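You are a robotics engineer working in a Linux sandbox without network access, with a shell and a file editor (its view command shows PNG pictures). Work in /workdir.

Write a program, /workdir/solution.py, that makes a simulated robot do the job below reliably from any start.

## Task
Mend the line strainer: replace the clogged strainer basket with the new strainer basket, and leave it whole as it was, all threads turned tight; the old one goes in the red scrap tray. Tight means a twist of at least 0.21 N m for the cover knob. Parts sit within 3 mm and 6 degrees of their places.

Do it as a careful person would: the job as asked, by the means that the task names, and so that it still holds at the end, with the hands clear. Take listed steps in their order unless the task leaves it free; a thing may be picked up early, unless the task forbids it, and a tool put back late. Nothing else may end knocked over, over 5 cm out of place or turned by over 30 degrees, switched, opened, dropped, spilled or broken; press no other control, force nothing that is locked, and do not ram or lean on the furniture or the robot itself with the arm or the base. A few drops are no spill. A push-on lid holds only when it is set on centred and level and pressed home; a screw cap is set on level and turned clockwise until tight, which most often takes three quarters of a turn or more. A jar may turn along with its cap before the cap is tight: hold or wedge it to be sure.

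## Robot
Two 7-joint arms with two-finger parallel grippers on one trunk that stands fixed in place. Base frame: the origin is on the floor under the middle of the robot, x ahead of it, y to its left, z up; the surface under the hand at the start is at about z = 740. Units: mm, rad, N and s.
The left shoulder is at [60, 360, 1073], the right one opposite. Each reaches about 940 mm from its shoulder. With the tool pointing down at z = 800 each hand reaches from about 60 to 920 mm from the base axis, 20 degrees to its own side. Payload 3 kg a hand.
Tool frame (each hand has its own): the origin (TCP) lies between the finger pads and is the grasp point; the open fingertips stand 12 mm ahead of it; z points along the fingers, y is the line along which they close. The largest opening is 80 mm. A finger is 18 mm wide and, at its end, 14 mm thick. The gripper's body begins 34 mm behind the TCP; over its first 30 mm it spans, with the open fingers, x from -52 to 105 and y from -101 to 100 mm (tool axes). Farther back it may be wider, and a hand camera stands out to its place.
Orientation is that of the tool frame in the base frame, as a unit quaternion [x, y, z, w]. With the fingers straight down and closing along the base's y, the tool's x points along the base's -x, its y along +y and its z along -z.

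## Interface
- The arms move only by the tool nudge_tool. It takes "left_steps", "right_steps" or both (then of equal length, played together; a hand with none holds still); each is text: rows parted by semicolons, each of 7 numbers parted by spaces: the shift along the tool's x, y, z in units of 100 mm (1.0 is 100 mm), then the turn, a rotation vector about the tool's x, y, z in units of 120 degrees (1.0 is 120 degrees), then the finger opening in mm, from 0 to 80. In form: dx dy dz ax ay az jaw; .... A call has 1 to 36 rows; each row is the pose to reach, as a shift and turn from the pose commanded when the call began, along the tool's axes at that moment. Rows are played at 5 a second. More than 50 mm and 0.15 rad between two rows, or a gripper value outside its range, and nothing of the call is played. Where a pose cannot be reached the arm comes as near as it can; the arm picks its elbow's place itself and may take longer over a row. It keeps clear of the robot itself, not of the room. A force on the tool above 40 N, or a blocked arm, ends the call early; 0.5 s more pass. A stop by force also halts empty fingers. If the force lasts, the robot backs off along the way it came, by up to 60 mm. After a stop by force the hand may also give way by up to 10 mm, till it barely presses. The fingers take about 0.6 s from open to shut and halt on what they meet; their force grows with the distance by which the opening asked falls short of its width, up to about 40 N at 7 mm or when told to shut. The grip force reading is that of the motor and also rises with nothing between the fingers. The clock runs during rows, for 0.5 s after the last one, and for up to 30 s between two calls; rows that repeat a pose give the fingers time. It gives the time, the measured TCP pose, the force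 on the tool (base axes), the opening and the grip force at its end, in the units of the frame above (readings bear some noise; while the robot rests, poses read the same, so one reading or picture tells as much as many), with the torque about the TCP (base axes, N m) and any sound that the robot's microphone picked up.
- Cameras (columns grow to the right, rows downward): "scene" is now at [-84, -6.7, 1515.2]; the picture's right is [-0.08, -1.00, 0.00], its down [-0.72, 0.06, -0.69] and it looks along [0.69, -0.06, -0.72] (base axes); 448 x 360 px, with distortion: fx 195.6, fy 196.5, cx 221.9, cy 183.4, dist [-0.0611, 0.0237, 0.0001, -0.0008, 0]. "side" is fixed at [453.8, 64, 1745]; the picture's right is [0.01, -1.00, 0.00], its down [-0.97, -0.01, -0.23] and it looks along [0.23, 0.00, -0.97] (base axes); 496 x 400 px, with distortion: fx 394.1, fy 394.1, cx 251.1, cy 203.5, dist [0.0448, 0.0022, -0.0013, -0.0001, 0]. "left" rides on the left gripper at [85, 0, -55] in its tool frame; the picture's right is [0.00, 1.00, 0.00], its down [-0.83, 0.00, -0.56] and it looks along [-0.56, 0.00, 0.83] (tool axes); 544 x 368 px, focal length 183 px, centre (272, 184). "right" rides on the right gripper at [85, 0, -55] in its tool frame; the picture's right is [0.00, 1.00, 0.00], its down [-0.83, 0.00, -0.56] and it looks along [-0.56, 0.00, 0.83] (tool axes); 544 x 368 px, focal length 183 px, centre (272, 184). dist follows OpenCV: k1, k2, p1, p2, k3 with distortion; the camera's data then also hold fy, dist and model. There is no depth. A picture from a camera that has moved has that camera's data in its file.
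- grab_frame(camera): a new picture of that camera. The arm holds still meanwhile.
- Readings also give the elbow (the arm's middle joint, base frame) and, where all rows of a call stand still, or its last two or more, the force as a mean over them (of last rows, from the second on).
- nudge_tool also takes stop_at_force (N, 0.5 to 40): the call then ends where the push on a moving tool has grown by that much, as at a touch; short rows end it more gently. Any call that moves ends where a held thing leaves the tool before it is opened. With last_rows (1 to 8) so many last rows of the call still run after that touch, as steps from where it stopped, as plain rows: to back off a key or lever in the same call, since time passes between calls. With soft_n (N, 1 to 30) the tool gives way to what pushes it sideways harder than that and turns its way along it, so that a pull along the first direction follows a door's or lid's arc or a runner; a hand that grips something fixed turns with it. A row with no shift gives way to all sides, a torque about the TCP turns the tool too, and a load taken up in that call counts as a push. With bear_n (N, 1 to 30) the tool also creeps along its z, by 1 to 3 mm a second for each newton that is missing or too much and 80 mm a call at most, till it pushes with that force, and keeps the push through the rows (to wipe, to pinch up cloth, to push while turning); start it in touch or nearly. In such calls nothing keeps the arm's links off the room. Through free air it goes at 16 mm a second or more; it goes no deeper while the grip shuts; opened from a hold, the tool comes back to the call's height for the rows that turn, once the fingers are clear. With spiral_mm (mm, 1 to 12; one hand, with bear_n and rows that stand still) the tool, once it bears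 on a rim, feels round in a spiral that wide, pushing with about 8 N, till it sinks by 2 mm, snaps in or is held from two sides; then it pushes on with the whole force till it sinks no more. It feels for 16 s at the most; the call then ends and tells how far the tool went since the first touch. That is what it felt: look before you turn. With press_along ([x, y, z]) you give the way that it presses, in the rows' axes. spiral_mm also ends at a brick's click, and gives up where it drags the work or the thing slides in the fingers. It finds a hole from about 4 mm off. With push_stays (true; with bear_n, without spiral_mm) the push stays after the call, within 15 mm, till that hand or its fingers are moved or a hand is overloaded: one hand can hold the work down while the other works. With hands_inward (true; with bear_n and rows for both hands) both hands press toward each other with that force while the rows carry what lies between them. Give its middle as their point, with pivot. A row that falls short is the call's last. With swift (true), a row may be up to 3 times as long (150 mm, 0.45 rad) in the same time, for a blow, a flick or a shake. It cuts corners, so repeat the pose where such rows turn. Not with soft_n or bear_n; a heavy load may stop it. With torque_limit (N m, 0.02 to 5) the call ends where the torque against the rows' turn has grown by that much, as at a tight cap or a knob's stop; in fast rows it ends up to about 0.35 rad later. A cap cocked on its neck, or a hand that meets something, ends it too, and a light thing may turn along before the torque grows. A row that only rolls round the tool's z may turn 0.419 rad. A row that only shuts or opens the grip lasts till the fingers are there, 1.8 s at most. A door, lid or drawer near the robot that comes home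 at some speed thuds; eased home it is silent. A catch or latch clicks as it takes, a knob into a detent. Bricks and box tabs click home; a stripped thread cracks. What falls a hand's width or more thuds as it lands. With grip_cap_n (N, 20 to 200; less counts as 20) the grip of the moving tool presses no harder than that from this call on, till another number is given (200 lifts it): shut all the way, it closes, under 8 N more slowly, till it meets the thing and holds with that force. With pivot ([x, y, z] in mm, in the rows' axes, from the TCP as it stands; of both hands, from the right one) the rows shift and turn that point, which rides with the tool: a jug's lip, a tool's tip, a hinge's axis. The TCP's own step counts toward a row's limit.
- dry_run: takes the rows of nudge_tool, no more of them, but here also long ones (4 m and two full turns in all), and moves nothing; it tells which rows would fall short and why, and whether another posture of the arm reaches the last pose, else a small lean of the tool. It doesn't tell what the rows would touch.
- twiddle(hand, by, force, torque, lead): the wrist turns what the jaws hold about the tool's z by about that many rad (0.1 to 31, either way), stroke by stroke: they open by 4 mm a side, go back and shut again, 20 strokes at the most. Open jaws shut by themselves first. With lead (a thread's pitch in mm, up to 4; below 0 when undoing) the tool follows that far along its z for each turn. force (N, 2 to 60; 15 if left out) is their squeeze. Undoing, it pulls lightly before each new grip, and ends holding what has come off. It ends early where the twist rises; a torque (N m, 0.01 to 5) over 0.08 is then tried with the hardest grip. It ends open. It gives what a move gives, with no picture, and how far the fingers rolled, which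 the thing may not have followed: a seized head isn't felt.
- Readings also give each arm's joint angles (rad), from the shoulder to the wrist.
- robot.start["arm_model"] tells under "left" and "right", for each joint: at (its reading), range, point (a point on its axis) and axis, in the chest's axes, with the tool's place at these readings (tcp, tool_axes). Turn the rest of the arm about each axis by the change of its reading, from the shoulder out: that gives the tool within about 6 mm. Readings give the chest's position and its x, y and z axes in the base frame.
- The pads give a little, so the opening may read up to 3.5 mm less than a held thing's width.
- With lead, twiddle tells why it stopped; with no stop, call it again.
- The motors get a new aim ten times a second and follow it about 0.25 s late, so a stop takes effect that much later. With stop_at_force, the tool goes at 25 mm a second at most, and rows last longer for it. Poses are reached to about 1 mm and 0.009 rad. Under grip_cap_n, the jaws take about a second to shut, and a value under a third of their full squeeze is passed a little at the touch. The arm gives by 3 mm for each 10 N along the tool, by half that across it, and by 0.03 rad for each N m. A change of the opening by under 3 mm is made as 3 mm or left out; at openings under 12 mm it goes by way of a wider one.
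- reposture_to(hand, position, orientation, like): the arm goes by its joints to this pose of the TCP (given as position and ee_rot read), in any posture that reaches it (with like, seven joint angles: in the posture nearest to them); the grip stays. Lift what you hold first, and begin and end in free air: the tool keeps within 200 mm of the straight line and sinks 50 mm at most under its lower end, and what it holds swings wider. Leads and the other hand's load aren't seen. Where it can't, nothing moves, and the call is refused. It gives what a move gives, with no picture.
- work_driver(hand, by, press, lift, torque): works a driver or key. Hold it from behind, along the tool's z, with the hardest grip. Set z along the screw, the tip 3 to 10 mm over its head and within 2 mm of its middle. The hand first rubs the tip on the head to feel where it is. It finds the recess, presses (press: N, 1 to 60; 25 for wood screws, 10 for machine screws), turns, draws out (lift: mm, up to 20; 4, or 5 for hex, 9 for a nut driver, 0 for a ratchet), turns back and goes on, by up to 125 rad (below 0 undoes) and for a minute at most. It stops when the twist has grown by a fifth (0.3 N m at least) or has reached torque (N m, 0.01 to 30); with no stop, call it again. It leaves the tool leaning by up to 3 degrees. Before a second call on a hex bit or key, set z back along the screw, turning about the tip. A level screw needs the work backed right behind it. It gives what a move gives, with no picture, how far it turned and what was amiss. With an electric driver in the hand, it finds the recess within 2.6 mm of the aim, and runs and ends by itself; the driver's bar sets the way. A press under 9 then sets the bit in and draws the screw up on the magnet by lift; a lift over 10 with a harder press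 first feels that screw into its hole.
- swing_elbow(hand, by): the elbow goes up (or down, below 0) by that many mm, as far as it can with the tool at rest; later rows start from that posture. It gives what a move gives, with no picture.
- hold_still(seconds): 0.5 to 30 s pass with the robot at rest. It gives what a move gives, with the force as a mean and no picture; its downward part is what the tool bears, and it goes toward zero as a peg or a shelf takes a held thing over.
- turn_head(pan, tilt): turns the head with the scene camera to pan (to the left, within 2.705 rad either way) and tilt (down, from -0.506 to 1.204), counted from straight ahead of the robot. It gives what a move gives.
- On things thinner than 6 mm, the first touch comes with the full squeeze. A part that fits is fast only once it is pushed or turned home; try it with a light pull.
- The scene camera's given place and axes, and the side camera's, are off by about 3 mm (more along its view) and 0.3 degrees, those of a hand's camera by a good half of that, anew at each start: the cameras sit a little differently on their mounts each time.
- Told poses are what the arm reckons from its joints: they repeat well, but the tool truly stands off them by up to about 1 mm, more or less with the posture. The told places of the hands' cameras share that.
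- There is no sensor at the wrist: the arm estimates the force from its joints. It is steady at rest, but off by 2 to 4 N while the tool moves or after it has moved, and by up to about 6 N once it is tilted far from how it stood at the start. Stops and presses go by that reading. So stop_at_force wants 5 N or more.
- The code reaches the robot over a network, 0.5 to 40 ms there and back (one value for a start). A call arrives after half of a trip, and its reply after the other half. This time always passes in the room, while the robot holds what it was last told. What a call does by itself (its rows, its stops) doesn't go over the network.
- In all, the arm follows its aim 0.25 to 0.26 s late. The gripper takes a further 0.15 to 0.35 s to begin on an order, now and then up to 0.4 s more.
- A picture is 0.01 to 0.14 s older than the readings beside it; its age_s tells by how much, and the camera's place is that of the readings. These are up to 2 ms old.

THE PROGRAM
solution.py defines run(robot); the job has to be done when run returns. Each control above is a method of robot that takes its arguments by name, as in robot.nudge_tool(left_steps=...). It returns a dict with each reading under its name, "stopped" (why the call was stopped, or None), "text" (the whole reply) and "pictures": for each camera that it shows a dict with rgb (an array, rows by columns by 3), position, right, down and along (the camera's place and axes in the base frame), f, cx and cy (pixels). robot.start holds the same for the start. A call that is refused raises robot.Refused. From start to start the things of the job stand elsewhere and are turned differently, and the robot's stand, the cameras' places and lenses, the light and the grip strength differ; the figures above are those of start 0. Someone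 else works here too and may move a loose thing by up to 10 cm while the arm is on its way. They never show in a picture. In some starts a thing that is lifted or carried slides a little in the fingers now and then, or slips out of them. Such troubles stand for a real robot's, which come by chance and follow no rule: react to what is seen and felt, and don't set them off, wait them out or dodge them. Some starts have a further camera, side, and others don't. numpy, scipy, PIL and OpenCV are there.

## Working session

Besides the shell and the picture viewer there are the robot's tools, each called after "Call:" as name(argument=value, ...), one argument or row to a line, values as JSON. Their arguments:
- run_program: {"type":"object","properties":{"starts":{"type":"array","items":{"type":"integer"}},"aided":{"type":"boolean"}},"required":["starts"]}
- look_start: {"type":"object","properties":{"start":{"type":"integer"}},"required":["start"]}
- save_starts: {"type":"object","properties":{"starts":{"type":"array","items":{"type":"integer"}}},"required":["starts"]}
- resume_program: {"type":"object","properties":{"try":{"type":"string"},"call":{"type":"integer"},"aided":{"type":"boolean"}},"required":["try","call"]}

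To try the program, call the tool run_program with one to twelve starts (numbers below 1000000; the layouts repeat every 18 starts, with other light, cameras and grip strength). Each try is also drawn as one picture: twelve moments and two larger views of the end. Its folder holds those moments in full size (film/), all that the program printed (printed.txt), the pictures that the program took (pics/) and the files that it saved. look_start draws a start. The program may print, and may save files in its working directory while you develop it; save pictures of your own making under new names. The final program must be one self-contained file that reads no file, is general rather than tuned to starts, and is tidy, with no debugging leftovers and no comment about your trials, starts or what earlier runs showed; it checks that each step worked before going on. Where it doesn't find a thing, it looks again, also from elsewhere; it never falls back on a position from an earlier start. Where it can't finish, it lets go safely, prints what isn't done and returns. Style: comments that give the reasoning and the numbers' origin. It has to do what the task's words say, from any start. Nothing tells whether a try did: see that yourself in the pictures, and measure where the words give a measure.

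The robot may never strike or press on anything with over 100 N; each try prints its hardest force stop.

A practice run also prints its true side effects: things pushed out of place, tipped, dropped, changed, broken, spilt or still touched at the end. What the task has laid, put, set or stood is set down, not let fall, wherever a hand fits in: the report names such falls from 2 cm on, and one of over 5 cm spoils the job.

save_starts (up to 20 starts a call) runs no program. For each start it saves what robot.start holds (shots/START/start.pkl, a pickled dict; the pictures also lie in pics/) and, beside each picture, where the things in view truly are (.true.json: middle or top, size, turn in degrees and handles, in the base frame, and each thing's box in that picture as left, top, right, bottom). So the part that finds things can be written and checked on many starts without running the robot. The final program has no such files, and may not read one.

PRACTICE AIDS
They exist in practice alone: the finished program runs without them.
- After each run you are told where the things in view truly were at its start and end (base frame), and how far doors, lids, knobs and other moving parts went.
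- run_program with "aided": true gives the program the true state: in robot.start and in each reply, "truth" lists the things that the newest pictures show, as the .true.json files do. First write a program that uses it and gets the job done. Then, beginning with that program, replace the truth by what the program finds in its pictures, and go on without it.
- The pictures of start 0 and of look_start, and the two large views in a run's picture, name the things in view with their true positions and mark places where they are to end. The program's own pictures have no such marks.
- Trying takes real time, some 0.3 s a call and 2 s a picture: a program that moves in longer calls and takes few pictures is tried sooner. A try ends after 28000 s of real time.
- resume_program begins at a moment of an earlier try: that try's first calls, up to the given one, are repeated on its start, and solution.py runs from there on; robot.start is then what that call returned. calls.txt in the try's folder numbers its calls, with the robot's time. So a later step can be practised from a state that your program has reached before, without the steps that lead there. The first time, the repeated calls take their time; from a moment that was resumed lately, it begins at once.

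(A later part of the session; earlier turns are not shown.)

```bash
cd /workdir && sed -n 1,330p dev/p5_job.py
```

```text
# ---------------------------------------------------------------------------
# Looking about and getting about
# ---------------------------------------------------------------------------

SURE = 0.6      # a right fit finds 0.65 to 0.95 of the edges from close by, a wrong one under 0.45
LIKELY = 0.4    # from afar, enough to go and have a closer look
BERTH = 12.0    # mm kept from everything on the way, and HEADROOM more over it:
HEADROOM = 10.0   # a load can slide about 18 mm in the fingers before it falls
CLOSE = 2.5     # mm kept from everything where the hand grips or lets go
OVERVIEW = TABLE + 250   # from this height a hand's camera sees some 700 mm of the table


class Bench:
    """The arms and the things, and how to find the things and move among them."""

    def __init__(self, robot):
        self.robot, self.readings = robot, dict(robot.start)
        self.arms = [Arm(robot, self.readings, name) for name in ("left", "right")]
        self.active, self.overviews = None, []
        self.housing = Part("housing", housing_shape())
        self.tray = Part("scrap tray", tray_shape())
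        self.leaflet = Part("leaflet", leaflet_shape())
        # The first grip keeps the fingertips 3 mm or more over what the part stands on. The
        # tilts besides 0, 90 and 180 are those at which a part lies on two of its rims.
        self.cover = Part("cover", cover_shape(), False, (0, 116, 180), (26,), 33.8, 48)
        self.knobs = [Part("knob", knob_shape(), True, (0, 43, 90, 180), (15, 18, 11, 5), 31, 40, 180) for _ in range(2)]
        self.old, self.new = (Part(f"{age} basket", basket_shape(), True, (0, 90), (91,), 13.4, 34)
                              for age in ("clogged", "new"))
        self.parts = [self.housing, self.tray, self.leaflet, self.cover, *self.knobs, self.old, self.new]
        # Where the parts go in the housing; a knob first rests on the start of its thread.
        self.studs = [standing([x, 0, KNOB_SEAT + THREAD]) for x in (STUD, -STUD)]
        self.seats = {self.cover: [standing(UP * COVER_SEAT)], self.old: [standing(UP * BASKET_SEAT)],
                      self.new: [standing(UP * BASKET_SEAT)], self.knobs[0]: self.studs, self.knobs[1]: self.studs}

    def ground(self, margin, without=None):
        return Ground([(part.shape, part.pose) for part in self.parts if part is not without and part.pose], margin)

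    def above(self, arm, pose):
        """This pose of the hand, raised until hand and load pass over everything."""
        return pose.moved(UP * max(0.0, self.ground(BERTH, arm.load).lift(arm.skin(pose)) + HEADROOM))

    def travel(self, arm, goal, within=1.5):
        """Up, across and down. A load is kept as low as the things on the way allow, so that
        it doesn't fall far if it slips. The other arm is put out of the way first."""
        if self.active is not arm:
            other, = (a for a in self.arms if a is not arm)
            self.park(other)
            self.active = arm
        self.fly(arm, goal, within)

    def park(self, arm):
        # In front of its own shoulder and high up, where the other arm doesn't come.
        goal = arm.at(np.r_[arm.shoulder[:2] + [390, 70 * arm.side], OVERVIEW + 10])
        if length(arm.pose.p - goal.p) > 10:
            self.fly(arm, goal, within=10)

    def fly(self, arm, goal, within):
        ground = self.ground(BERTH, arm.load)
        path = paced([arm.state(arm.pose), arm.state(goal)], 8)
        need = np.array([state[2] + ground.lift(arm.skin(arm.pose_of(state))) + HEADROOM for state in path])
        need[[0, -1]] = np.maximum(need[[0, -1]], path[[0, -1], 2])
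        heights = np.minimum(np.maximum.accumulate(need), np.maximum.accumulate(need[::-1])[::-1])
        if arm.load is None:
            heights[:] = heights.max()
        by = [np.r_[path[k, :2], heights[i:i + 2].max(), path[k, 3:]] for i in range(len(path) - 1) for k in (i, i + 1)]
        arm.go(goal, by, 35 if arm.load is None else 20, within)

    def look(self, arm):
        picture = self.robot.grab_frame(camera=arm.name)["pictures"][arm.name]
        return View(picture, arm.pose.p, float(arm.read("grip_width")), arm.mount, self.parts)

    def look_from_other_side(self, arm):
        turned = (self.above(arm, arm.pose.spun(angle)) for angle in (math.pi, 2.2, -2.2, 1.2, -1.2))
        self.travel(arm, next(filter(arm.reaches, turned), arm.pose), within=4)
        return self.look(arm)

    def hover(self, point, roll=0.0):
        """Bring a hand over the point, or as near to it as one reaches."""
        arms = [arm for arm in self.arms if arm.load is not None] or self.arms
        arm = min(arms, key=lambda a: length(point - a.shoulder) - 80 * (a is self.active))
        outward, far = unit((point - arm.shoulder) * FLAT), length((point - arm.shoulder) * FLAT)
        for span in np.arange(np.clip(far, 400, 800), 399, -20):
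            pose = self.above(arm, arm.at(point + outward * (span - far), roll * -arm.side))
            if arm.reaches(pose):
                self.travel(arm, pose, within=4)
                return arm
        raise Trouble("no arm gets there to look")

    def settle(self, part, views):
        """Fit a part that should be about where it is thought to be; else it counts as lost."""
        pose = part.pose
        leads = scan(part.shape, [pose.moved(-pose.p)], views[0], pose.p, 10)
        matches = [part.refine(start, views, 6) for start in [pose] + [lead[1] for lead in leads]]
        match = max(matches, key=lambda m: m.merit)
        if match.share < SURE or match.found < 40:
            part.lose()
            return False
        part.pose = match.pose
        return True

    def examine(self, part, arm, thorough=False):
        """Look at a part from close above it; tells whether it is there."""
        views = [self.look(arm)]
        if thorough or part.pose.tilt > 0.05:
            views.append(self.look_from_other_side(arm))
        if part.base is self.housing:
            pose = part.pose
            if not self.settle(self.housing, views):
                return False
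            if length(part.pose.p - pose.p) > 4:
                return self.settle(part, views)
        return self.settle(part, views)

    def viewpoints(self, part):
        """(place to look from, roll, radius to search): round where the part was, then all over."""
        if part.last_seen is not None:
            for roll, radius in ((0, 140), (2.6, 140), (-1.6, 260)):
                yield part.last_seen.p, roll, radius
        for x, y in ((480, 0), (750, 0), (700, 350), (700, -350), (450, 400), (450, -400)):
            for roll in (0, 2.6):
                yield np.array([x, y, 0]), roll, 450

    def find(self, part):
        """Look for a lost part from one place after another, and make sure of it from close by."""
        sought, guesses, views = self.as_seen(part), [], []
        if part.grips and part.last_seen is not None:
            # It may have sunk straight down, or back into the housing, perhaps not all the way.
            guesses = [part.last_seen.moved(-UP * fall) for fall in range(0, 150, 3)]
            guesses += [self.housing.pose @ seat.moved(UP * rise) for seat in self.seats[part] for rise in range(0, 78, 3)]
        for point, roll, radius in self.viewpoints(part):
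            views.append(self.look(self.hover(point * FLAT + UP * OVERVIEW, roll)))
            if len(views) < 2:
                continue
            match = sought.search(views[-3:], self.ground(0), point, radius, guesses)
            if match.share >= LIKELY:
                last = part.last_seen
                # Nothing tells the two ends of a part apart, so it is taken to have turned least.
                part.pose = match.pose.spun(math.pi * (last is not None and match.pose.R[:, 0] @ last.R[:, 0] < 0))
                arm = self.hover(part.pose(part.shape.middle))
                if self.examine(part, arm, thorough=True):
                    return
                part.last_seen = last
                views.append(self.look(arm))
        raise Trouble(f"the {part.name} is nowhere to be seen")

    def as_seen(self, part):
        """The housing shows together with what is mounted on it."""
        if part is not self.housing:
            return part
        riders = [(other.shape, other.local.p) for other in self.parts if other.base is part]
        return Part(part.name, joined((part.shape, 0), *riders))

    def know(self, *parts):
        for part in parts:
            if part.pose is None:
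                self.find(part if part.local is None else part.base)

    def survey(self):
        """Find the things in the first pictures of the two hands, or else look about for them."""
        for arm in self.arms:
            view = View(self.robot.start["pictures"][arm.name], arm.pose.p, arm.jaw, MOUNT, self.parts)
            for _ in range(3):
                mount, agreement = calibrate([view])
                if agreement > 0.7:
                    arm.mount = mount
                    break
                view = self.look(arm)
            view.set_mount(arm.mount)
            self.overviews.append(view)
        for part in (self.cover, self.old):
            part.base, part.local = self.housing, self.seats[part][0]
        for knob, stud in zip(self.knobs, self.studs):
            knob.base, knob.local = self.housing, stud.moved(-UP * THREAD)
        middle = sum(view.eye(UP * 400) for view in self.overviews) / 2
        upright_basket = Part(self.new.name, self.new.shape, True)
        for part, sought in ((self.tray, self.tray), (self.housing, self.as_seen(self.housing)),
                             (self.leaflet, self.leaflet), (self.new, upright_basket)):
            match = sought.search(self.overviews, self.ground(0), middle, 450)
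            if match.share >= 0.5 and match.found >= 40:
                part.pose = standing(match.pose.p * FLAT + UP * TABLE, match.pose.yaw)
        self.know(self.housing, self.tray, self.new)


# ---------------------------------------------------------------------------
# Carrying a part
# ---------------------------------------------------------------------------

ACROSS = np.array([[0.0, 1, 0], [1, 0, 0], [0, 0, -1]])   # fingers down a part's z, closing along its x
SPINS = np.radians(np.arange(0, 360, 15))
TRIES = 10

Plan = collections.namedtuple("Plan", "arm grasp base seat")   # grasp: in the part's frame; seat: in the base's


class Carrier(Bench):
    """Takes a part from where it is to where it belongs, whatever happens on the way."""

    def spot(self, part, gap):
        """The nearest place on the robot's side of the housing with `gap` mm of bare table all
        round the part, off the ways that the baskets take."""
        housing = self.housing.pose.p
        taken = [other.pose(other.shape.skin) for other in self.parts if other is not part and other.pose]
        taken += [np.linspace(housing, end.pose.p, 20) for end in (self.tray, self.new) if end is not part and end.pose]
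        tree = cKDTree(np.vstack(taken)[:, :2])
        foot = standing([0, 0, 0], self.housing.pose.yaw)(part.shape.points * FLAT)
        places = box(np.arange(-240, 1, 20), np.arange(-440, 441, 20), (0,)) + housing * FLAT + UP * TABLE
        room = np.array([tree.query((foot + p)[:, :2])[0].min() for p in places])

        def bare(p):
            corners = p + ring(part.shape.size / 2 + 20, 0, n=12)
            return any(view.shows(corners, part.shape).all() and view.clutter(corners) < 20 for view in self.overviews)

        return min(places[room >= min(gap, room.max())], key=lambda p: length(p - part.pose.p) + 100 * (not bare(p)))

    def strain(self, arm, hand, part, ground):
        """How awkward this pose of the hand is; infinite where the hand has no room, or where the
        arm doesn't reach it or the place 130 mm over it that a basket needs to clear the housing."""
        wrist, allowed = arm.wrist(hand)
        if not allowed or not arm.reaches(hand.moved(UP * 130)) or ground.lift(arm.skin(hand, part.jaw)) > 0:
            return math.inf
        return 4 * length(tilt_of(hand)) + 0.4 * abs(arm.roll_of(hand)) + length(wrist - arm.shoulder) / 700

    def plan(self, part, base, seats, most_lean=62):
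        """The least awkward way to take the part and to put it on one of the seats, or None.
        The fingers close level, so that they can come straight down to both sides of it."""
        ground, pose, options = self.ground(CLOSE, part), part.pose, []

        def fit_for(hand):
            return abs(hand.R[2, 1]) < 0.15 and -hand.R[2, 2] > math.cos(math.radians(most_lean))

        for slant in np.radians(np.arange(-part.slant, part.slant + 1, 5)):
            for spin in SPINS:
                for rank, height in enumerate(part.grips):
                    grasp = Pose(UP * height, turn(UP * spin) @ turn([slant, 0, 0]) @ ACROSS)
                    if fit_for(pose @ grasp):
                        options.append((4 * length(tilt_of(pose @ grasp)) + rank, rank, spin, grasp))
        best, least = None, math.inf
        for bound, rank, spin, grasp in sorted(options, key=lambda option: option[0]):
            for arm in self.arms if bound < least else ():
                cost = rank + 0.2 * (arm is not self.active) + self.strain(arm, pose @ grasp, part, ground)
                for seat in seats if cost < least else ():
                    seat = seat.spun(-spin) if part.is_round else seat
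                    hand = base.pose @ seat @ grasp
                    if fit_for(hand) and cost + 4 * length(tilt_of(hand)) + 0.4 * abs(arm.roll_of(hand)) < least:
                        total = cost + self.strain(arm, hand, part, ground)
                        if total < least:
                            best, least = Plan(arm, grasp, base, seat), total
        return best

    def route(self, part, base, seat):
        """The next carry toward the seat (with none: toward a free spot on the table). A part that
        lies is first set on its foot: a hand that takes it leaning one way and puts it down leaning
        the other way turns it by up to 90 degrees, and from 20 degrees off it settles by itself."""
        if seat is None:
            seat = standing(self.spot(part, 45), part.pose.yaw if part.pose.tilt < 0.3 else self.housing.pose.yaw)
        seats = [seat.spun(spin) for spin in SPINS] if part.is_round else [seat]
        if base is self.tray and part.pose.tilt > 0.6:   # scrap may lie
            seats = [part.rest(tilt, yaw).moved(seat.p) for tilt in (90, -90) for yaw in (0, math.pi)]
        plan = self.plan(part, base, seats, most_lean=38)
        if plan is not None:
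            return plan
        spot = self.spot(part, 150)
        # Its x lies along the arm, for a hand leans far to the sides, but not toward the arm's reach.
        ahead = min(self.arms, key=lambda arm: length(spot - arm.shoulder)).bearing(spot)
        for tilt in [0, 10, 20] + [t + more for t in part.tilts if 80 < t < 180 for more in (0, 10)]:
            yaws = ahead + (SPINS if tilt <= 20 else np.array([0, math.pi]))
            plan = self.plan(part, Room, [part.rest(t, yaw).moved(spot) for t in {tilt, -tilt} for yaw in yaws])
            if plan is not None:
                return plan
        raise Trouble(f"no hand can take the {part.name} where it lies")

    def take(self, part, base, seat):
        """Go over the part, see where it is by now, grip it and draw it out of where it sits."""
        for _ in range(4):
            self.know(self.housing, part, base)
            plan = self.route(part, base, seat)
            arm, hand = plan.arm, part.pose @ plan.grasp
            arm.open(part.jaw)
            self.travel(arm, self.above(arm, hand))
            if self.examine(part, arm) and length((part.pose @ plan.grasp).p - hand.p) < 5:
                break
        else:
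            raise Trouble(f"the {part.name} isn't where it was seen")
        hand = part.pose @ plan.grasp
        self.reach_down(arm, hand)
        arm.grip(part)
        # Closing, the fingers bring the part to their middle and square it between the pads.
        local = arm.pose.inverse() @ part.pose
        pinch, axis = local(plan.grasp.p), local.R[:, 2]
        square = turn(np.cross(axis, unit(axis * [1, 0, 1])))
        depth = self.ground(CLOSE, part).lift(part.pose(part.shape.skin))
        part.base, arm.load = arm, part
        part.local = Pose(pinch * [1, 0, 1], square) @ local.moved(-pinch)
        # The heaviest part, the cover, weighs 3.5 N.
        if arm.feel(arm.pose.moved(UP * (depth + 10)), TOUCH + 4 * (part is self.cover), step=5):
            raise Trouble(f"the {part.name} doesn't come free")
        return plan

    def reach_down(self, arm, hand):
        self.travel(arm, self.above(arm, hand), within=1.2)
        if arm.feel(hand, step=5):
            raise Trouble("the fingers met something on their way down")
        arm.go(hand)

    def check_grip(self, arm, view):
        """See how the load sits in the fingers: it may have slid down, swung or twisted."""
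        part, pose = arm.load, arm.load.pose
        start = max((pose.moved(-UP * slide) for slide in range(-4, 21)), key=lambda q: merit(part.shape, q, [view]))
        closing = unit(view.tool.R[:, 1] * FLAT)
        frame = Pose(view.tool.p, np.column_stack([np.cross(closing, UP), closing, UP]))
        for freedom, reaches in (((0.3, 0.2, 3, 0.005, 0.05, 0.05), (4, 3, 2, 1.5, 1.5)),
                                 ((3, 1, 5, 0.03, 0.3, 0.2), (14, 14, 10, 7, 5, 3, 2, 1.5))):
            match = fit(part.shape, start, [view], np.multiply(freedom, [1, 1, 1, 1, 1, not part.is_round]), reaches, frame)
            if match.share >= SURE:
                part.pose = view.held[part] = match.pose
                return
        raise Trouble(f"the {part.name} can't be made out in the fingers")

    def put(self, arm, base, seat):
        """Carry the load over its seat, see where both are, and lower it by feel until it bears."""
        part = arm.load

        def hand(rise=0.0):
            return (base.pose @ seat @ part.local.inverse()).moved(UP * rise)

        def gap():
            return arm.pose.p[2] - hand().p[2]
```

```bash
cd /workdir && sed -n 331,800p dev/p5_job.py; cat dev/hook.py
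```

```text
        for _ in range(4):
            self.know(base)
            aim = hand()
            self.travel(arm, self.above(arm, aim), within=2.5)
            view = self.look(arm)
            self.check_grip(arm, view)
            if base is not Room and (not self.settle(base, [view]) or length((hand().p - aim.p) * FLAT) > 6):
                continue
            depth = self.ground(CLOSE, part).lift((base.pose @ seat)(part.shape.skin))
            met = arm.feel(hand(depth + 1), step=5)
            if not met:
                if base is self.housing:
                    arm.go(hand(depth + 1), within=0.9)
                met = arm.feel(hand(-8), step=3)
            if gap() > 3:   # it may have slid on the way down
                self.check_grip(arm, self.look(arm))
            if gap() > 6 and base is self.housing and length((arm.pose.p - hand().p) * FLAT) < 2:
                arm.play([STILL] * 3, bear_n=8, spiral_mm=3)
                met = arm.feel(arm.pose.moved(-UP * (gap() + 8)), step=3)
            # The last 6 mm of a stud hold a knob a little; let go, it sinks by itself.
            if met and gap() <= 6:
                return self.let_go(arm, base, seat)
            arm.feel(arm.pose.moved(UP * max(10, depth + 10 - gap())), 2 * TOUCH, step=5)
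        raise Trouble(f"the {part.name} doesn't go into its place")

    def let_go(self, arm, base, seat):
        part = arm.load
        arm.open(part.jaw)
        part.base, part.local = base, seat
        arm.go(self.above(arm, arm.pose), step=15, within=4)

    def recover(self):
        """After a mishap: set down what is held, open the hand and raise it."""
        arm = self.active
        if arm is None:
            return
        part = arm.load
        if part is not None:
            try:
                if self.ground(0, part).lift(part.pose(part.shape.skin)) < -3:   # it hangs free
                    lowest = part.pose(part.shape.points)[:, 2].min()
                    self.put(arm, Room, Pose(self.spot(part, 45) + UP * (part.pose.p[2] - lowest), part.pose.R))
            except Trouble as trouble:
                print("While setting it aside:", trouble)
            if arm.load is not None:
                arm.feel(arm.pose.moved(UP * (TABLE - arm.pose.p[2])))
                arm.open(part.jaw)
            part.lose()
        elif arm.jaw == 0 and arm.width > 3:
            arm.open(min(80, arm.width + 8))
        # What has fallen comes to rest meanwhile.
        arm.go(arm.pose.moved(UP * max(20, OVERVIEW - 60 - arm.pose.p[2])), step=15, within=15)
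        self.readings.update(self.robot.hold_still(seconds=2))

    def retry(self, step, *arguments):
        """Do a step until it tells that it has worked."""
        for _ in range(TRIES):
            try:
                if step(*arguments):
                    return
            except Trouble as trouble:
                print("Trying again:", trouble)
                self.recover()
        raise Trouble(f"it didn't work in {TRIES} tries")

    def carry(self, part, base=Room, seat=None):
        """One carry toward the seat; tells whether the part is then seen to be there."""
        plan = self.take(part, base, seat)
        self.put(plan.arm, plan.base, plan.seat)
        if plan.base is not base or (base is Room and plan.seat.tilt > 0.05):
            part.lose()   # left to settle on the way; it has to be looked for afresh
            return False
        if not self.examine(part, plan.arm):
            return False
        if base is self.housing:
            # The task allows 3 mm; the seats leave the parts less play than that.
            return length(part.local.p - seat.p) < 2.5 and part.pose.tilt < 0.05
        return base is Room or self.in_tray(part)

    def in_tray(self, part):
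        corners = self.tray.pose.local(part.pose(part.shape.points))
        return (abs(corners[:, :2]) < [70, 60]).all() and corners[:, 2].min() < TRAY_FLOOR + 4


# ---------------------------------------------------------------------------
# The job
# ---------------------------------------------------------------------------

TURN_GRIP = 13.7   # deep enough to pass on 0.5 N m, with the fingertips 1.7 mm over the cover
TIGHT = 0.21       # N m, from the task
TORQUE_NOISE = 0.09   # N m, the scatter of one reading


class Job(Carrier):
    def grasp_knob(self, knob):
        """Centre an open hand on a knob that sits on its stud; gives the arm."""
        for _ in range(4):
            self.know(knob)
            thought = knob.pose.p
            arm = min(self.arms, key=lambda a: length(thought - a.shoulder) - 40 * (a is self.active))
            arm.open(knob.jaw)
            self.travel(arm, self.above(arm, arm.at(thought + UP * TURN_GRIP)), within=2.5)
            if self.examine(knob, arm, thorough=True) and length(knob.pose.p - thought) < 8:
                hand = arm.at(knob.pose.p + UP * TURN_GRIP, arm.roll_of(arm.pose))
                arm.go(hand.moved(UP * (arm.pose.p[2] - hand.p[2])))
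                if arm.feel(hand.moved(UP), step=5):
                    raise Trouble("the fingers met something on their way down")
                return arm
        raise Trouble("the knob isn't where it was seen")

    def regrip(self, arm, knob, roll):
        """Open a little (the cover's boss is near), roll back and shut again."""
        arm.open(knob.width + 8)
        arm.spin(roll - arm.roll_of(arm.pose), rest=1)
        arm.go(arm.at(knob.pose.p + UP * TURN_GRIP, roll))
        arm.grip(knob)

    def stroke(self, arm, knob, to, **how):
        """Turn the gripped knob until the hand has this roll; gives the angle and why it stopped."""
        before = arm.roll_of(arm.pose)
        stopped = arm.spin(to - before, **how)
        angle = arm.roll_of(arm.pose) - before
        height = np.clip(knob.local.p[2] + angle / (2 * math.pi), KNOB_SEAT, KNOB_SEAT + THREAD)
        knob.local = standing(knob.local.p * FLAT + UP * height)
        return abs(angle), stopped

    def height_after(self, arm, knob):
        """Let go of the knob and see from two sides how high it stands over its seat."""
        self.let_go_of_knob(arm, knob)
        if not self.examine(knob, arm, thorough=True):
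            raise Trouble("the knob can't be made out")
        return knob.local.p[2] - KNOB_SEAT

    def let_go_of_knob(self, arm, knob):
        arm.open(knob.width + 8)
        arm.go(self.above(arm, arm.pose), step=15, within=4)

    def unscrew(self, knob):
        """Turn the knob by its whole thread and two thirds of a turn more."""
        arm, turned = self.grasp_knob(knob), 0.0
        for _ in range(12):
            self.regrip(arm, knob, arm.rolls[0])
            turned += self.stroke(arm, knob, arm.rolls[1])[0]
            if turned > (THREAD + 0.67) * 2 * math.pi:
                break
        return self.height_after(arm, knob) > THREAD - 1.5

    def twist(self, arm, knob):
        """Turn on in small steps and average the torque, until it is surely over what is asked.
        Gives that torque, or None if the knob still turns freely or the wrist is at its end."""
        torques = []
        while len(torques) < 16 and arm.roll_of(arm.pose) > arm.rolls[0] + 0.05:
            self.stroke(arm, knob, arm.roll_of(arm.pose) - 0.04, rest=1)
            torques.append(arm.read("torque")[2])
            for count in range(4, len(torques) + 1):
                mean = np.mean(torques[-count:])
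                if mean > TIGHT + 0.05 + 2 * TORQUE_NOISE / math.sqrt(count):
                    return mean
            if len(torques) >= 5 and np.mean(torques[-5:]) < 0.1:
                break
        return None

    def tighten(self, knob):
        """Screw the knob down, slowly for the last turn, until the twist rises and is measured."""
        arm, torque = self.grasp_knob(knob), None
        for _ in range(14):
            self.regrip(arm, knob, arm.rolls[1])
            near = knob.local.p[2] < KNOB_SEAT + 1.8
            _, stopped = self.stroke(arm, knob, arm.rolls[0] + 0.3 * near, step=0.16 if near else 0.4, torque_limit=0.3)
            if stopped or near:
                torque = self.twist(arm, knob)
            if torque:
                break
        height = self.height_after(arm, knob)
        if torque and height < 2:
            print(f"A knob is tight at {torque:.2f} N m.")
            return True
        if torque:   # tight, but not down: it has caught askew
            self.retry(self.unscrew, knob)
        return False

    def take_off(self, knob):
        if knob.base is self.housing and not self.unscrew(knob):
            return False
        return self.carry(knob)

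    def fasten(self, knob, stud):
        on_stud = knob.base is self.housing and length((knob.local.p - stud.p) * FLAT) < 2.5
        if not on_stud or knob.local.p[2] > stud.p[2] - 1.5:
            if not self.carry(knob, self.housing, stud):
                return False
        return self.tighten(knob)

    def scrap_is_in_tray(self):
        """A last look, since somebody else works here too."""
        views = [self.look(self.hover(self.old.pose.p * FLAT + UP * (OVERVIEW - 60)))] if self.old.pose else []
        if views and self.settle(self.tray, views) and self.settle(self.old, views) and self.in_tray(self.old):
            return True
        return self.carry(self.old, self.tray, standing(UP * TRAY_FLOOR))

    def steps(self):
        housing, (first, second) = self.housing, self.knobs
        return [("take off the first knob", self.take_off, first),
                ("take off the second knob", self.take_off, second),
                ("take off the cover", self.carry, self.cover),
                ("put the clogged basket in the scrap tray", self.carry, self.old, self.tray, standing(UP * TRAY_FLOOR)),
                ("put the new basket in the housing", self.carry, self.new, housing, self.seats[self.new][0]),
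                ("put the cover back", self.carry, self.cover, housing, self.seats[self.cover][0]),
                ("screw the second knob tight", self.fasten, second, self.studs[1]),
                ("screw the first knob tight", self.fasten, first, self.studs[0]),
                ("see that the clogged basket is still in the tray", self.scrap_is_in_tray)]

    def clear_hands(self):
        for arm in self.arms:
            try:
                if arm.load is not None or arm.jaw == 0:
                    self.active = arm
                    self.recover()
                self.park(arm)
            except Trouble as trouble:
                print(f"The {arm.name} hand may not be clear:", trouble)


def run(robot):
    job = Job(robot)
    left = job.steps()
    try:
        job.survey()
        while left:
            job.retry(*left[0][1:])
            print("Done:", left.pop(0)[0])
    except Trouble as trouble:
        print(f"Giving up: {trouble}. Not done: " + "; ".join(step[0] for step in left) + ".")
    job.clear_hands()


# ===== development hooks (not in the final file) =====
import pickle,builtins,time,traceback
np.set_printoptions(precision=1,suppress=True,linewidth=200)
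_out=open('out.txt','w')
def note(*a):
    _out.write('[%d t%.0f] '%(TAP.n,TAP.t)+' '.join(map(str,a))+'\n'); _out.flush()
def print(*a):
    note('##',*a)
    if not str(a[0]).startswith(('Done','A knob')): builtins.print('[%d]'%TAP.n,*a)
TRUE={'housing':'strainer housing','scrap tray':'red scrap tray','cover':'strainer cover','knob':'cover knob','clogged basket':'clogged strainer basket','new basket':'new strainer basket','leaflet':'leaflet'}
class Tap:
    def __init__(s,robot): s.r=robot; s.start=robot.start; s.Refused=robot.Refused; s.truth=robot.start.get('truth') or []; s.n=0; s.t=0; s.k=0; s.log=open('log.txt','w')
    def __getattr__(s,name):
        def f(**k):
            o=getattr(s.r,name)(**k); s.n+=1
            if o.get('truth'): s.truth=o['truth']
            s.t=o.get('t',s.t)
            h='left' if 'left_steps' in k else 'right'
            if name=='nudge_tool':
                s.log.write('%d t%.1f %s r%d %s p%s F%s T%s w%s q%s %s\n'%(s.n,s.t,h[0],k[h+'_steps'].count(';')+1,' '.join('%s=%s'%(a[:4],b) for a,b in k.items() if 'steps' not in a),o[h+'_position'],o[h+'_force'],o[h+'_torque'],o[h+'_grip_width'],[round(q,2) for q in o[h+'_joint angles'][2:]],o['stopped'] or ''))
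                s.log.write('      '+' '.join('%s%s y%d t%d'%(t['name'][:3]+t['name'][-3:],[int(c) for c in t['centre']],t['yaw'],t['tilt']) for t in s.truth if 'centre' in t)+'\n'); s.log.flush()
            return o
        return f
def err(part,pose):
    c=[t for t in TAP.truth if t['name']==TRUE[part.name] and 'centre' in t]
    if not c or pose is None: return ''
    m=pose(part.shape.middle); t=min(c,key=lambda t:length(m-t['centre']))
    return 'err %s truetilt %d'%(m-t['centre'],t['tilt'])
def show(p): return 'None' if p is None else '%s y%.1f t%.1f'%(p.p,57.3*p.yaw,57.3*p.tilt)
def wrapm(cls,name,after):
    f=getattr(cls,name)
    def g(*a,**k):
        t=time.time(); r=f(*a,**k); after(r,time.time()-t,*a,**k); return r
    setattr(cls,name,g)
def save_view(v,dt,job,arm):
    TAP.k+=1; e=v.tool@MOUNT
    pic=dict(rgb=v.rgb.astype(np.uint8),f=v.f,cx=v.centre[0]+.5,cy=v.centre[1]+.5,right=e.R[:,0],down=e.R[:,1],along=e.R[:,2])
    pickle.dump(dict(picture=pic,hand=arm.name,tcp=v.tool.p,jaw=v.jaw,truth=TAP.truth,mount=(arm.mount.p,arm.mount.R),poses=[p.pose and (p.pose.p,p.pose.R) for p in job.parts],
        load=arm.load and job.parts.index(arm.load),call=TAP.n),open('%03d.pkl'%TAP.k,'wb'))
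wrapm(Bench,'look',save_view)
_last=[]
wrapm(Part,'refine',lambda m,dt,*a:_last.append(m))
def settled(r,dt,job,part,views):
    m=max(_last[-2:],key=lambda m:m.merit); note('  settle',part.name,'pic',TAP.k,len(views),r,'s%.2f f%d'%(m.share,m.found),show(m.pose),err(part,m.pose))
wrapm(Bench,'settle',settled)
wrapm(Part,'search',lambda m,dt,part,views,*a:note('  search',part.name,'pic',TAP.k,'s%.2f f%d'%(m.share,m.found),show(m.pose),err(part,m.pose),'%.0fs'%dt))
wrapm(Carrier,'route',lambda p,dt,job,part,*a:note(' route',part.name,p.arm.name,'lean %.0f->%.0f roll %.1f->%.1f'%tuple([57.3*length(tilt_of(h)) for h in (part.pose@p.grasp,p.base.pose@p.seat@p.grasp)]+[p.arm.roll_of(h) for h in (part.pose@p.grasp,p.base.pose@p.seat@p.grasp)]),'h',p.grasp.p[2],'to',show(p.base.pose@p.seat),'%.1fs'%dt))
_cg=Carrier.check_grip
def cg(job,arm,view):
    part=arm.load; b=part.pose; _cg(job,arm,view); a=part.pose
    note('  grip',part.name,'pic',TAP.k,'d',a.p-b.p,'rot',57.3*Rotation.from_matrix(a.R@b.R.T).as_rotvec(),err(part,a))
Carrier.check_grip=cg
_lg=Carrier.let_go
def lg(job,arm,base,seat):
    note('  let go',arm.load.name,'off',arm.load.pose.p-(base.pose@seat).p,'F',arm.read('force')); return _lg(job,arm,base,seat)
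Carrier.let_go=lg
wrapm(Job,'twist',lambda r,dt,job,arm,knob:note('  twist',r,'h %.1f'%knob.local.p[2]))
_run=run
def run(robot):
    global TAP
    TAP=Tap(robot)
    try: _run(TAP)
    except Exception: builtins.print(traceback.format_exc()[-1500:]); note(traceback.format_exc())
```

```bash
cd /workdir && grep -n "" runs/017_start11/out.txt | tail -60 | cut -c1-190; ls runs/017_start11 | head -80 | tr '\n' ' '; cat dev/t8.py
```

```text
54:[207 t441]   settle new basket pic 32 2 True s0.88 f98 [725.2  53.1 762.4] y-87.8 t5.0 err [2.5 1.8 0.9] truetilt 0
55:[207 t441]  route new basket right lean 5->0 roll 0.0->-0.0 h 91.0 to [719.2  50.3 762.4] y-90.2 t0.0 1.0s
56:[211 t455]   settle new basket pic 34 2 True s0.81 f90 [725.1  52.9 762.3] y-88.3 t5.0 err [2.4 1.6 0.8] truetilt 0
57:[219 t473]   grip new basket pic 35 d [-1.4 -1.3 -0.1] rot [-0.8  0.9 -0. ] err [1.8 1.5 0.3] truetilt 5
58:[219 t473]   settle housing pic 35 1 True s0.86 f239 [719.4  50.3 740.4] y89.9 t0.0 err [-0.6  0.3  0.2] truetilt 0
59:[225 t479]   grip new basket pic 36 d [-4.1 -1.7  0.5] rot [-1.1  2.5 -0. ] err [-0.3  0.4  0.8] truetilt 4
60:[230 t495]   grip new basket pic 37 d [-1.1 -0.6  0.2] rot [-0.4  0.7 -0. ] err [-1.   1.   0.2] truetilt 2
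61:[230 t495]   settle housing pic 37 1 True s0.88 f245 [719.2  50.3 740.4] y89.9 t0.0 err [-0.8  0.3  0.2] truetilt 0
62:[233 t504]   let go new basket off [0.1 0.4 0.5] F [-1.8  1.6  1.7]
63:[236 t507]   settle housing pic 38 1 True s0.84 f369 [719.3  50.1 740.4] y89.8 t0.0 err [-0.7  0.1  0.2] truetilt 0
64:[236 t507]   settle new basket pic 38 1 True s0.94 f48 [718.2  49.4 762.4] y-90.2 t0.0 err [-0.8  0.4  1.1] truetilt 0
65:[236 t507] ## Done: put the new basket in the housing
66:[236 t507]  route cover left lean 0->0 roll 0.0->0.2 h 26.0 to [719.3  50.1 836.4] y89.8 t0.0 0.3s
67:[239 t516]   settle cover pic 39 1 True s0.85 f337 [599.2 189.4 740. ] y89.5 t0.0 err [-1.8  0.4 -0. ] truetilt 0
68:[246 t528]   grip cover pic 40 d [ 0.4 -0.1 -1.2] rot [-0.1  0.1 -0.1] err [-0.8  0.3 -1.6] truetilt 0
69:[246 t528]   settle housing pic 40 1 True s0.83 f249 [719.   49.9 740.4] y89.3 t0.0 err [-1.  -0.1  0.2] truetilt 0
70:[249 t534]   let go cover off [ 0.3 -0.2 -1.9] F [-1.1  0.9 -5.2]
71:[252 t537]   settle housing pic 41 1 True s0.70 f92 [719.3  49.2 740.4] y89.4 t0.0 err [-0.7 -0.8  0.2] truetilt 0
72:[252 t537]   settle cover pic 41 1 False s0.51 f189 [718.3  49.9 836.4] y89.7 t0.0 err [-1.7 -0.1  0.4] truetilt 0
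73:[256 t544]   search cover pic 43 s0.73 f370 [719.2  49.7 836.1] y88.6 t0.0 err [-0.8 -0.3  0. ] truetilt 0 12s
74:[260 t568]   settle cover pic 45 2 True s0.73 f484 [719.3  49.6 834.9] y89.0 t0.0 err [-0.7 -0.4 -1.1] truetilt 0
75:[260 t568]  route cover left lean 0->0 roll -0.1->-0.1 h 26.0 to [719.3  49.2 836.4] y89.4 t0.0 0.3s
76:[262 t575]   settle cover pic 46 1 True s0.71 f239 [719.2  49.5 834.9] y89.2 t0.0 err [-0.8 -0.5 -1.1] truetilt 0
77:[269 t585]   grip cover pic 47 d [ 0.   0.1 -0.5] rot [ 0.1 -0.1  0. ] err [-1.1 -0.2 -1.3] truetilt 0
78:[269 t585]   settle housing pic 47 1 True s0.81 f220 [718.8  50.1 740.4] y89.4 t0.0 err [-1.2  0.1  0.2] truetilt 0
79:[272 t592]   let go cover off [-0. -0. -2.] F [-2.2  1.1 -4.9]
80:[275 t594]   settle housing pic 48 1 True s0.89 f104 [719.   49.7 740.4] y89.5 t0.0 err [-1.  -0.3  0.2] truetilt 0
81:[275 t594]   settle cover pic 48 1 True s0.64 f234 [717.9  50.9 836.4] y89.5 t0.0 err [-2.1  0.9  0.4] truetilt 0
82:[275 t594] ## Done: put the cover back
83:[275 t594]  route knob left lean 0->0 roll 0.1->-0.0 h 15.0 to [718.5  -8.2 849.4] y74.5 t0.0 0.8s
84:[278 t599]   settle knob pic 49 1 True s1.00 f59 [600.8 -29.  740. ] y74.3 t0.0 err [-1.2  1.  -0.3] truetilt 0
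85:[285 t611]   grip knob pic 50 d [ 0.1  0.  -1. ] rot [-0.  -0.1 -0. ] err [-0.2  0.5 -1.9] truetilt 0
86:[285 t611]   settle housing pic 50 1 True s0.71 f109 [719.5  48.7 740.4] y89.5 t0.0 err [-0.5 -1.3  0.2] truetilt 0
87:[288 t616]   let go knob off [ 0.2  1.  -1.6] F [-2.1  1.9 -1.5]
88:[291 t618]   settle housing pic 51 1 True s0.72 f93 [719.6  48.5 740.4] y89.5 t0.0 err [-0.4 -1.5  0.2] truetilt 0
89:[291 t618]   settle knob pic 51 1 True s0.70 f51 [717.8  -7.9 849.4] y74.5 t0.0 err [-2.2  0.1  0.1] truetilt 0
90:[295 t626]   settle housing pic 53 2 True s0.84 f216 [719.5  49.1 739.2] y89.5 t0.0 err [-0.5 -0.9 -1. ] truetilt 0
91:[295 t626]   settle knob pic 53 2 True s0.87 f125 [719.   -8.4 847.7] y74.5 t0.0 err [-1.  -0.4 -1.6] truetilt 0
92:[332 t705]   twist None h 103.3
93:[343 t725]   twist None h 103.0
94:[361 t745]   twist 0.35250000000000004 h 103.0
95:[366 t754]   settle housing pic 55 2 True s0.74 f196 [718.9  48.4 738.8] y89.0 t0.0 err [-0.1 -0.6 -1.5] truetilt 0
96:[366 t754]   settle knob pic 55 2 True s0.79 f114 [718.2  -9.2 841.8] y89.0 t0.0 err [-0.8 -0.2 -1.5] truetilt 0
97:[366 t754] ## A knob is tight at 0.35 N m.
98:[366 t754] ## Done: screw the second knob tight
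99:[366 t754]  route knob left lean 0->0 roll -0.5->0.1 h 15.0 to [719.9 106.3 847.8] y74.0 t0.0 0.4s
100:[368 t760]   settle knob pic 56 1 False s0.79 f114 [718.2  -9.2 841.8] y89.0 t0.0 err [-0.8 -0.2 -1.5] truetilt 0
101:[372 t768]   search knob pic 58 s0.99 f68 [760.9 222.2 743.8] y-176.7 t32.8 err [-0.8 -1.1  2.1] truetilt 0 9s
102:[376 t790]   settle knob pic 60 2 True s0.99 f106 [760.3 226.  739.6] y6.5 t12.1 err [-0.6 -0.2 -0.9] truetilt 0
103:[376 t790] ## Trying again: no hand can take the knob where it lies
104:[378 t799] ## Trying again: no hand can take the knob where it lies
105:[380 t806] ## Trying again: no hand can take the knob where it lies
106:[382 t814] ## Trying again: no hand can take the knob where it lies
107:[384 t822] ## Trying again: no hand can take the knob where it lies
108:[386 t830] ## Trying again: no hand can take the knob where it lies
109:[388 t838] ## Trying again: no hand can take the knob where it lies
110:[390 t847] ## Trying again: no hand can take the knob where it lies
111:[392 t854] ## Trying again: no hand can take the knob where it lies
112:[394 t862] ## Trying again: no hand can take the knob where it lies
113:[396 t870] ## Giving up: it didn't work in 10 tries. Not done: screw the first knob tight; see that the clogged basket is still in the tray.
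001.pkl 002.pkl 003.pkl 004.pkl 005.pkl 006.pkl 007.pkl 008.pkl 009.pkl 010.pkl 011.pkl 012.pkl 013.pkl 014.pkl 015.pkl 016.pkl 017.pkl 018.pkl 019.pkl 020.pkl 021.pkl 022.pkl 023.pkl 024.pkl 025.pkl 026.pkl 027.pkl 028.pkl 029.pkl 030.pkl 031.pkl 032.pkl 033.pkl 034.pkl 035.pkl 036.pkl 037.pkl 038.pkl 039.pkl 040.pkl 041.pkl 042.pkl 043.pkl 044.pkl 045.pkl 046.pkl 047.pkl 048.pkl 049.pkl 050.pkl 051.pkl 052.pkl 053.pkl 054.pkl 055.pkl 056.pkl 057.pkl 058.pkl 059.pkl 060.pkl calls.txt film film.png log.txt out.txt pics printed.txt solution.py import pickle,sys,time
exec(open('/workdir/solution.py').read())
np.set_printoptions(precision=1,suppress=True,linewidth=180)
class R: pass
for i in map(int,sys.argv[1:]):
    r=R(); r.start=pickle.load(open(f'/workdir/shots/{i}/start.pkl','rb')); j=Job(r); t=time.time(); j.survey(); s='%d survey %.0fs leaf %s'%(i,time.time()-t,j.leaflet.pose is not None)
    for part,base,seat in [(j.knobs[0],Room,None),(j.knobs[1],Room,None),(j.cover,Room,None),(j.old,j.tray,standing(UP*4)),(j.new,j.housing,j.seats[j.new][0]),(j.cover,j.housing,j.seats[j.cover][0]),(j.knobs[1],j.housing,j.studs[1]),(j.knobs[0],j.housing,j.studs[0])]:
        if part in j.knobs and seat is None: part.local=part.local.moved(UP*6)
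        t=time.time(); p=j.route(part,base,seat); H=(part.pose@p.grasp,p.base.pose@p.seat@p.grasp); j.active=p.arm
        s+='\n   %-14s %s lean %2.0f %2.0f roll %4.1f %4.1f h%d %s %s %.1fs'%(part.name,p.arm.name[0],*[57.3*length(tilt_of(h)) for h in H],*[p.arm.roll_of(h) for h in H],p.grasp.p[2],H[1].p[:2].round(),'' if p.base is base else 'VIA',time.time()-t)
        part.base,part.local=p.base,p.seat
    print(s,flush=True)
```

```bash
cd /workdir && cat runs/017_start3/out.txt | cut -c1-170 | head -90
```

```text
[0 t0]   search scrap tray pic 0 s0.89 f133 [ 614.3 -164.7  740.3] y92.6 t0.0 err [ 0.3 -0.7 -0.2] truetilt 0 8s
[0 t0]   search housing pic 0 s0.75 f383 [720.4  49.7 740.1] y90.0 t0.0 err [ 0.4 -0.3  6.1] truetilt 0 56s
[0 t0]   search leaflet pic 0 s0.63 f155 [1000.4   50.8  738.7] y89.4 t0.0  2s
[0 t0]   search new basket pic 0 s0.74 f107 [843.2 271.  740.6] y0.0 t0.0 err [ 0.2 -1.   1.3] truetilt 0 2s
[6 t44]   settle housing pic 2 2 True s0.96 f194 [719.1  50.1 740.4] y90.1 t0.0 err [-0.9  0.1  0.2] truetilt 0
[6 t44]   settle knob pic 2 2 True s0.86 f125 [719.3 107.8 843.1] y90.1 t0.0 err [-0.7 -0.2 -0.2] truetilt 0
[52 t136]   settle housing pic 4 2 True s0.93 f205 [719.   48.5 741.5] y90.1 t0.0 err [-1.  -1.5  1.3] truetilt 0
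[52 t136]   settle knob pic 4 2 True s0.81 f121 [719.5 107.5 849.1] y90.1 t0.0 err [-0.5 -0.5 -0.2] truetilt 0
[52 t136]  route knob left lean 0->0 roll 0.1->-0.5 h 15.0 to [719.  188.5 740. ] y60.1 t0.0 1.3s
[54 t141]   settle housing pic 5 1 True s0.96 f91 [719.2  50.6 741.5] y90.1 t0.0 err [-0.8  0.6  1.3] truetilt 0
[54 t141]   settle knob pic 5 1 True s0.92 f69 [719.4 107.8 849.1] y90.1 t0.0 err [-0.6 -0.2 -0.2] truetilt 0
[61 t151]   grip knob pic 6 d [ 0.1 -0.1 -0.5] rot [-0.4 -0.5 -0. ] err [-0.8 -0.1 -0.3] truetilt 0
[63 t156]   let go knob off [ 0.7 -0.6 -0.1] F [ 0.7  1.  -0.2]
[66 t159]   settle knob pic 7 1 True s1.00 f59 [719.1 187.6 740. ] y60.1 t0.0 err [ 0.1 -0.4 -0.3] truetilt 0
[66 t159] ## Done: take off the first knob
[70 t168]   settle housing pic 9 2 True s0.91 f236 [719.1  49.4 739.8] y90.1 t0.0 err [-0.9 -0.6 -0.4] truetilt 0
[70 t168]   settle knob pic 9 2 True s0.89 f130 [719.4  -8.  842.7] y90.1 t0.0 err [-0.6 -0.  -0.6] truetilt 0
[126 t270]   settle housing pic 11 2 True s0.89 f185 [719.2  50.5 741.6] y90.0 t0.0 err [-0.8  0.5  1.3] truetilt 0
[126 t270]   settle knob pic 11 2 True s0.75 f113 [719.3  -8.2 849.2] y90.0 t0.0 err [-0.7 -0.2 -0.1] truetilt 0
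[126 t270]  route knob left lean 0->0 roll -0.0->0.1 h 15.0 to [599.2  -9.5 740. ] y90.0 t0.0 1.3s
[128 t275]   settle housing pic 12 1 True s0.74 f103 [719.3  48.3 741.6] y90.2 t0.0 err [-0.7 -1.7  1.3] truetilt 0
[128 t275]   settle knob pic 12 1 True s0.97 f73 [719.4  -7.9 849.2] y90.2 t0.0 err [-0.6  0.1 -0.1] truetilt 0
[136 t287]   grip knob pic 13 d [ 0.2 -0.   0.1] rot [-0.2 -0.4  0. ] err [-0.9 -0.4 -0.1] truetilt 1
[138 t290]   let go knob off [0.3 0.  0.1] F [-2.5  0.   2.6]
[141 t292]   settle knob pic 14 1 True s0.99 f74 [599.6  -9.4 740. ] y90.0 t0.0 err [-0.4  0.6 -0.3] truetilt 0
[141 t292] ## Done: take off the second knob
[141 t292]  route cover left lean 0->0 roll -0.1->-0.1 h 26.0 to [579.3 148.3 740. ] y90.2 t0.0 0.7s
[144 t297]   settle housing pic 15 1 True s0.94 f113 [719.2  49.4 741.6] y90.3 t0.0 err [-0.8 -0.6  1.3] truetilt 0
[144 t297]   settle cover pic 15 1 True s0.71 f264 [718.5  50.1 837.6] y90.9 t0.0 err [-1.5  0.1  1.5] truetilt 0
[151 t310]   grip cover pic 16 d [ 0.9 -0.3 -1.9] rot [-0.1 -0.3 -0.7] err [-0.3 -0.1 -0.5] truetilt 0
[153 t312]   let go cover off [0.8 0.1 0.2] F [-2.1 -0.2 -1.5]
[156 t315]   settle cover pic 17 1 True s0.88 f348 [579.5 148.1 740. ] y90.0 t0.0 err [-0.5  0.1 -0. ] truetilt 0
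[156 t315] ## Done: take off the cover
[156 t315]  route clogged basket left lean 0->0 roll -0.1->0.0 h 91.0 to [ 614.3 -164.7  744. ] y77.6 t0.0 0.6s
[160 t321]   settle housing pic 18 1 True s0.75 f307 [718.7  50.  741.6] y90.3 t0.0 err [-1.3  0.   1.3] truetilt 0
[160 t321]   settle clogged basket pic 18 1 True s0.90 f44 [717.8  50.4 763.6] y90.3 t0.0 err [-2.2  0.4  2.3] truetilt 0
[168 t337]   grip clogged basket pic 19 d [ 1.5 -1.8  0.2] rot [-1.1 -0.9  0. ] err [-1.2  0.2  1.6] truetilt 0
[168 t337]   settle scrap tray pic 19 1 True s0.99 f163 [ 613.7 -164.7  740. ] y92.6 t0.0 err [-0.3 -0.7 -0.5] truetilt 0
[170 t340]   let go clogged basket off [ 0.2 -0.4  2.2] F [ 1.3 -0.3  0.9]
[173 t342]   settle clogged basket pic 20 1 True s0.86 f174 [ 613.5 -164.7  744. ] y77.6 t0.0 err [-0.5 -0.7  0.7] truetilt 0
[173 t342] ## Done: put the clogged basket in the scrap tray
[173 t342]  route new basket left lean 0->0 roll 0.1->-0.1 h 91.0 to [718.7  50.  763.6] y-29.7 t0.0 0.4s
[176 t348]   settle new basket pic 21 1 True s0.91 f184 [843.4 271.6 740. ] y0.0 t0.0 err [ 0.4 -0.4  0.7] truetilt 0
[183 t360]   grip new basket pic 22 d [ 0.5 -0.1 -0.6] rot [-0.1 -0.3  0. ] err [ 0.2 -0.6 -0.4] truetilt 0
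[183 t360]   settle housing pic 22 1 True s0.84 f227 [719.2  49.7 741.6] y90.3 t0.0 err [-0.8 -0.3  1.3] truetilt 0
[189 t373]   let go new basket off [ 0.1 -1.  -1.8] F [-1.6 -1.4 -1.3]
[192 t375]   settle housing pic 23 1 True s0.76 f310 [718.8  50.1 741.6] y90.3 t0.0 err [-1.2  0.1  1.3] truetilt 0
[192 t375]   settle new basket pic 23 1 True s0.88 f42 [718.   50.2 763.6] y-29.7 t0.0 err [-1.   0.2  2.3] truetilt 0
[192 t375] ## Done: put the new basket in the housing
[192 t375]  route cover left lean 0->0 roll -0.1->-0.1 h 26.0 to [718.8  50.1 837.6] y90.3 t0.0 0.3s
[195 t380]   settle cover pic 24 1 True s0.91 f362 [579.6 148.3 740. ] y90.0 t0.0 err [-0.4  0.3 -0. ] truetilt 0
[202 t392]   grip cover pic 25 d [ 0.1 -0.1 -0.4] rot [-0.1  0.  -0.1] err [-0.6  0.1 -0.8] truetilt 0
[202 t392]   settle housing pic 25 1 True s0.90 f237 [719.2  49.9 741.6] y90.2 t0.0 err [-0.8 -0.1  1.3] truetilt 0
[205 t398]   let go cover off [ 0.1 -0.8 -2.2] F [-2.3 -0.3 -0.9]
[208 t400]   settle housing pic 26 1 True s0.92 f110 [719.1  49.4 741.6] y90.2 t0.0 err [-0.9 -0.6  1.3] truetilt 0
[208 t400]   settle cover pic 26 1 True s0.68 f250 [717.9  49.8 837.6] y90.9 t0.0 err [-2.1 -0.2  1.5] truetilt 0
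[208 t400] ## Done: put the cover back
[208 t400]  route knob left lean 0->0 roll 0.1->-0.0 h 15.0 to [719.3  -8.5 850.6] y90.2 t0.0 0.7s
[212 t406]   settle knob pic 27 1 True s0.97 f73 [599.4  -9.4 740. ] y90.0 t0.0 err [-0.6  0.6 -0.3] truetilt 0
[220 t417]   grip knob pic 28 d [ 0.2 -0.1 -0.1] rot [-0.3 -0.5 -0. ] err [-0.2 -0.1 -0.2] truetilt 0
[220 t417]   settle housing pic 28 1 True s0.69 f109 [719.1  49.1 741.6] y90.1 t0.0 err [-0.9 -0.9  1.3] truetilt 0
[226 t426]   let go knob off [ 0.1  0.4 -1.6] F [-1.4  0.9  0.2]
[229 t428]   settle housing pic 29 1 True s0.71 f94 [719.1  48.2 741.6] y90.0 t0.0 err [-0.9 -1.8  1.3] truetilt 0
[229 t428]   settle knob pic 29 1 True s0.96 f72 [718.5  -7.8 850.6] y90.0 t0.0 err [-1.5  0.2  1.3] truetilt 0
[233 t436]   settle housing pic 31 2 True s0.86 f227 [719.1  49.  740.1] y90.0 t0.0 err [-0.9 -1.  -0.2] truetilt 0
[233 t436]   settle knob pic 31 2 True s0.91 f136 [719.2  -8.5 849.1] y90.0 t0.0 err [-0.8 -0.5 -0.2] truetilt 0
[272 t518]   twist None h 103.8
[282 t538]   twist None h 103.0
[299 t558]   twist 0.385 h 103.0
[304 t567]   settle housing pic 33 2 True s0.86 f224 [718.6  48.6 739.8] y89.7 t0.0 err [-1.4 -0.4 -0.4] truetilt 0
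[304 t567]   settle knob pic 33 2 True s0.69 f101 [718.7  -8.9 843.1] y89.7 t0.0 err [-0.3  0.1 -0.2] truetilt 0
[304 t567] ## A knob is tight at 0.39 N m.
[304 t567] ## Done: screw the second knob tight
[304 t567]  route knob left lean 0->0 roll -0.8->0.1 h 15.0 to [718.9 106.5 848.8] y104.7 t0.0 0.6s
[309 t574]   settle knob pic 34 1 True s1.00 f63 [719.  187.6 740. ] y60.1 t0.0 err [-0.  -0.4 -0.3] truetilt 0
[316 t586]   grip knob pic 35 d [ 0.4 -0.1 -0.3] rot [-0.4 -1.3 -0. ] err [-0.3 -0.6 -0.8] truetilt 0
[316 t586]   settle housing pic 35 1 True s0.96 f107 [719.3  49.2 739.8] y89.8 t0.0 err [-0.7  0.2 -0.4] truetilt 0
[322 t594]   let go knob off [ 0.4  0.1 -0.3] F [-0.7 -1.7  0.8]
[325 t597]   settle housing pic 36 1 True s0.99 f85 [719.1  49.1 739.8] y89.8 t0.0 err [-0.9  0.1 -0.4] truetilt 0
[325 t597]   settle knob pic 36 1 True s0.93 f70 [719.3 106.9 848.8] y104.8 t0.0 err [-0.7 -0.1 -0.5] truetilt 0
[329 t605]   settle housing pic 38 2 True s0.93 f190 [719.   49.2 740.1] y90.0 t0.0 err [-1.   0.2 -0.1] truetilt 0
[329 t605]   settle knob pic 38 2 True s0.89 f134 [719.5 106.8 849. ] y105.0 t0.0 err [-0.5 -0.2 -0.3] truetilt 0
[359 t671]   twist None h 104.6
[369 t692]   twist None h 103.8
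[381 t715]   twist None h 103.0
[390 t728]   twist 0.3775 h 103.0
[395 t737]   settle housing pic 40 2 True s0.89 f150 [718.6  48.3 743. ] y89.9 t0.0 err [-1.4 -1.7  2.7] truetilt 0
[395 t737]   settle knob pic 40 2 True s0.89 f134 [719.1 107.3 843.1] y89.9 t0.0 err [-0.9 -0.7 -0.2] truetilt 0
[395 t737] ## A knob is tight at 0.38 N m.
[395 t737] ## Done: screw the first knob tight
```

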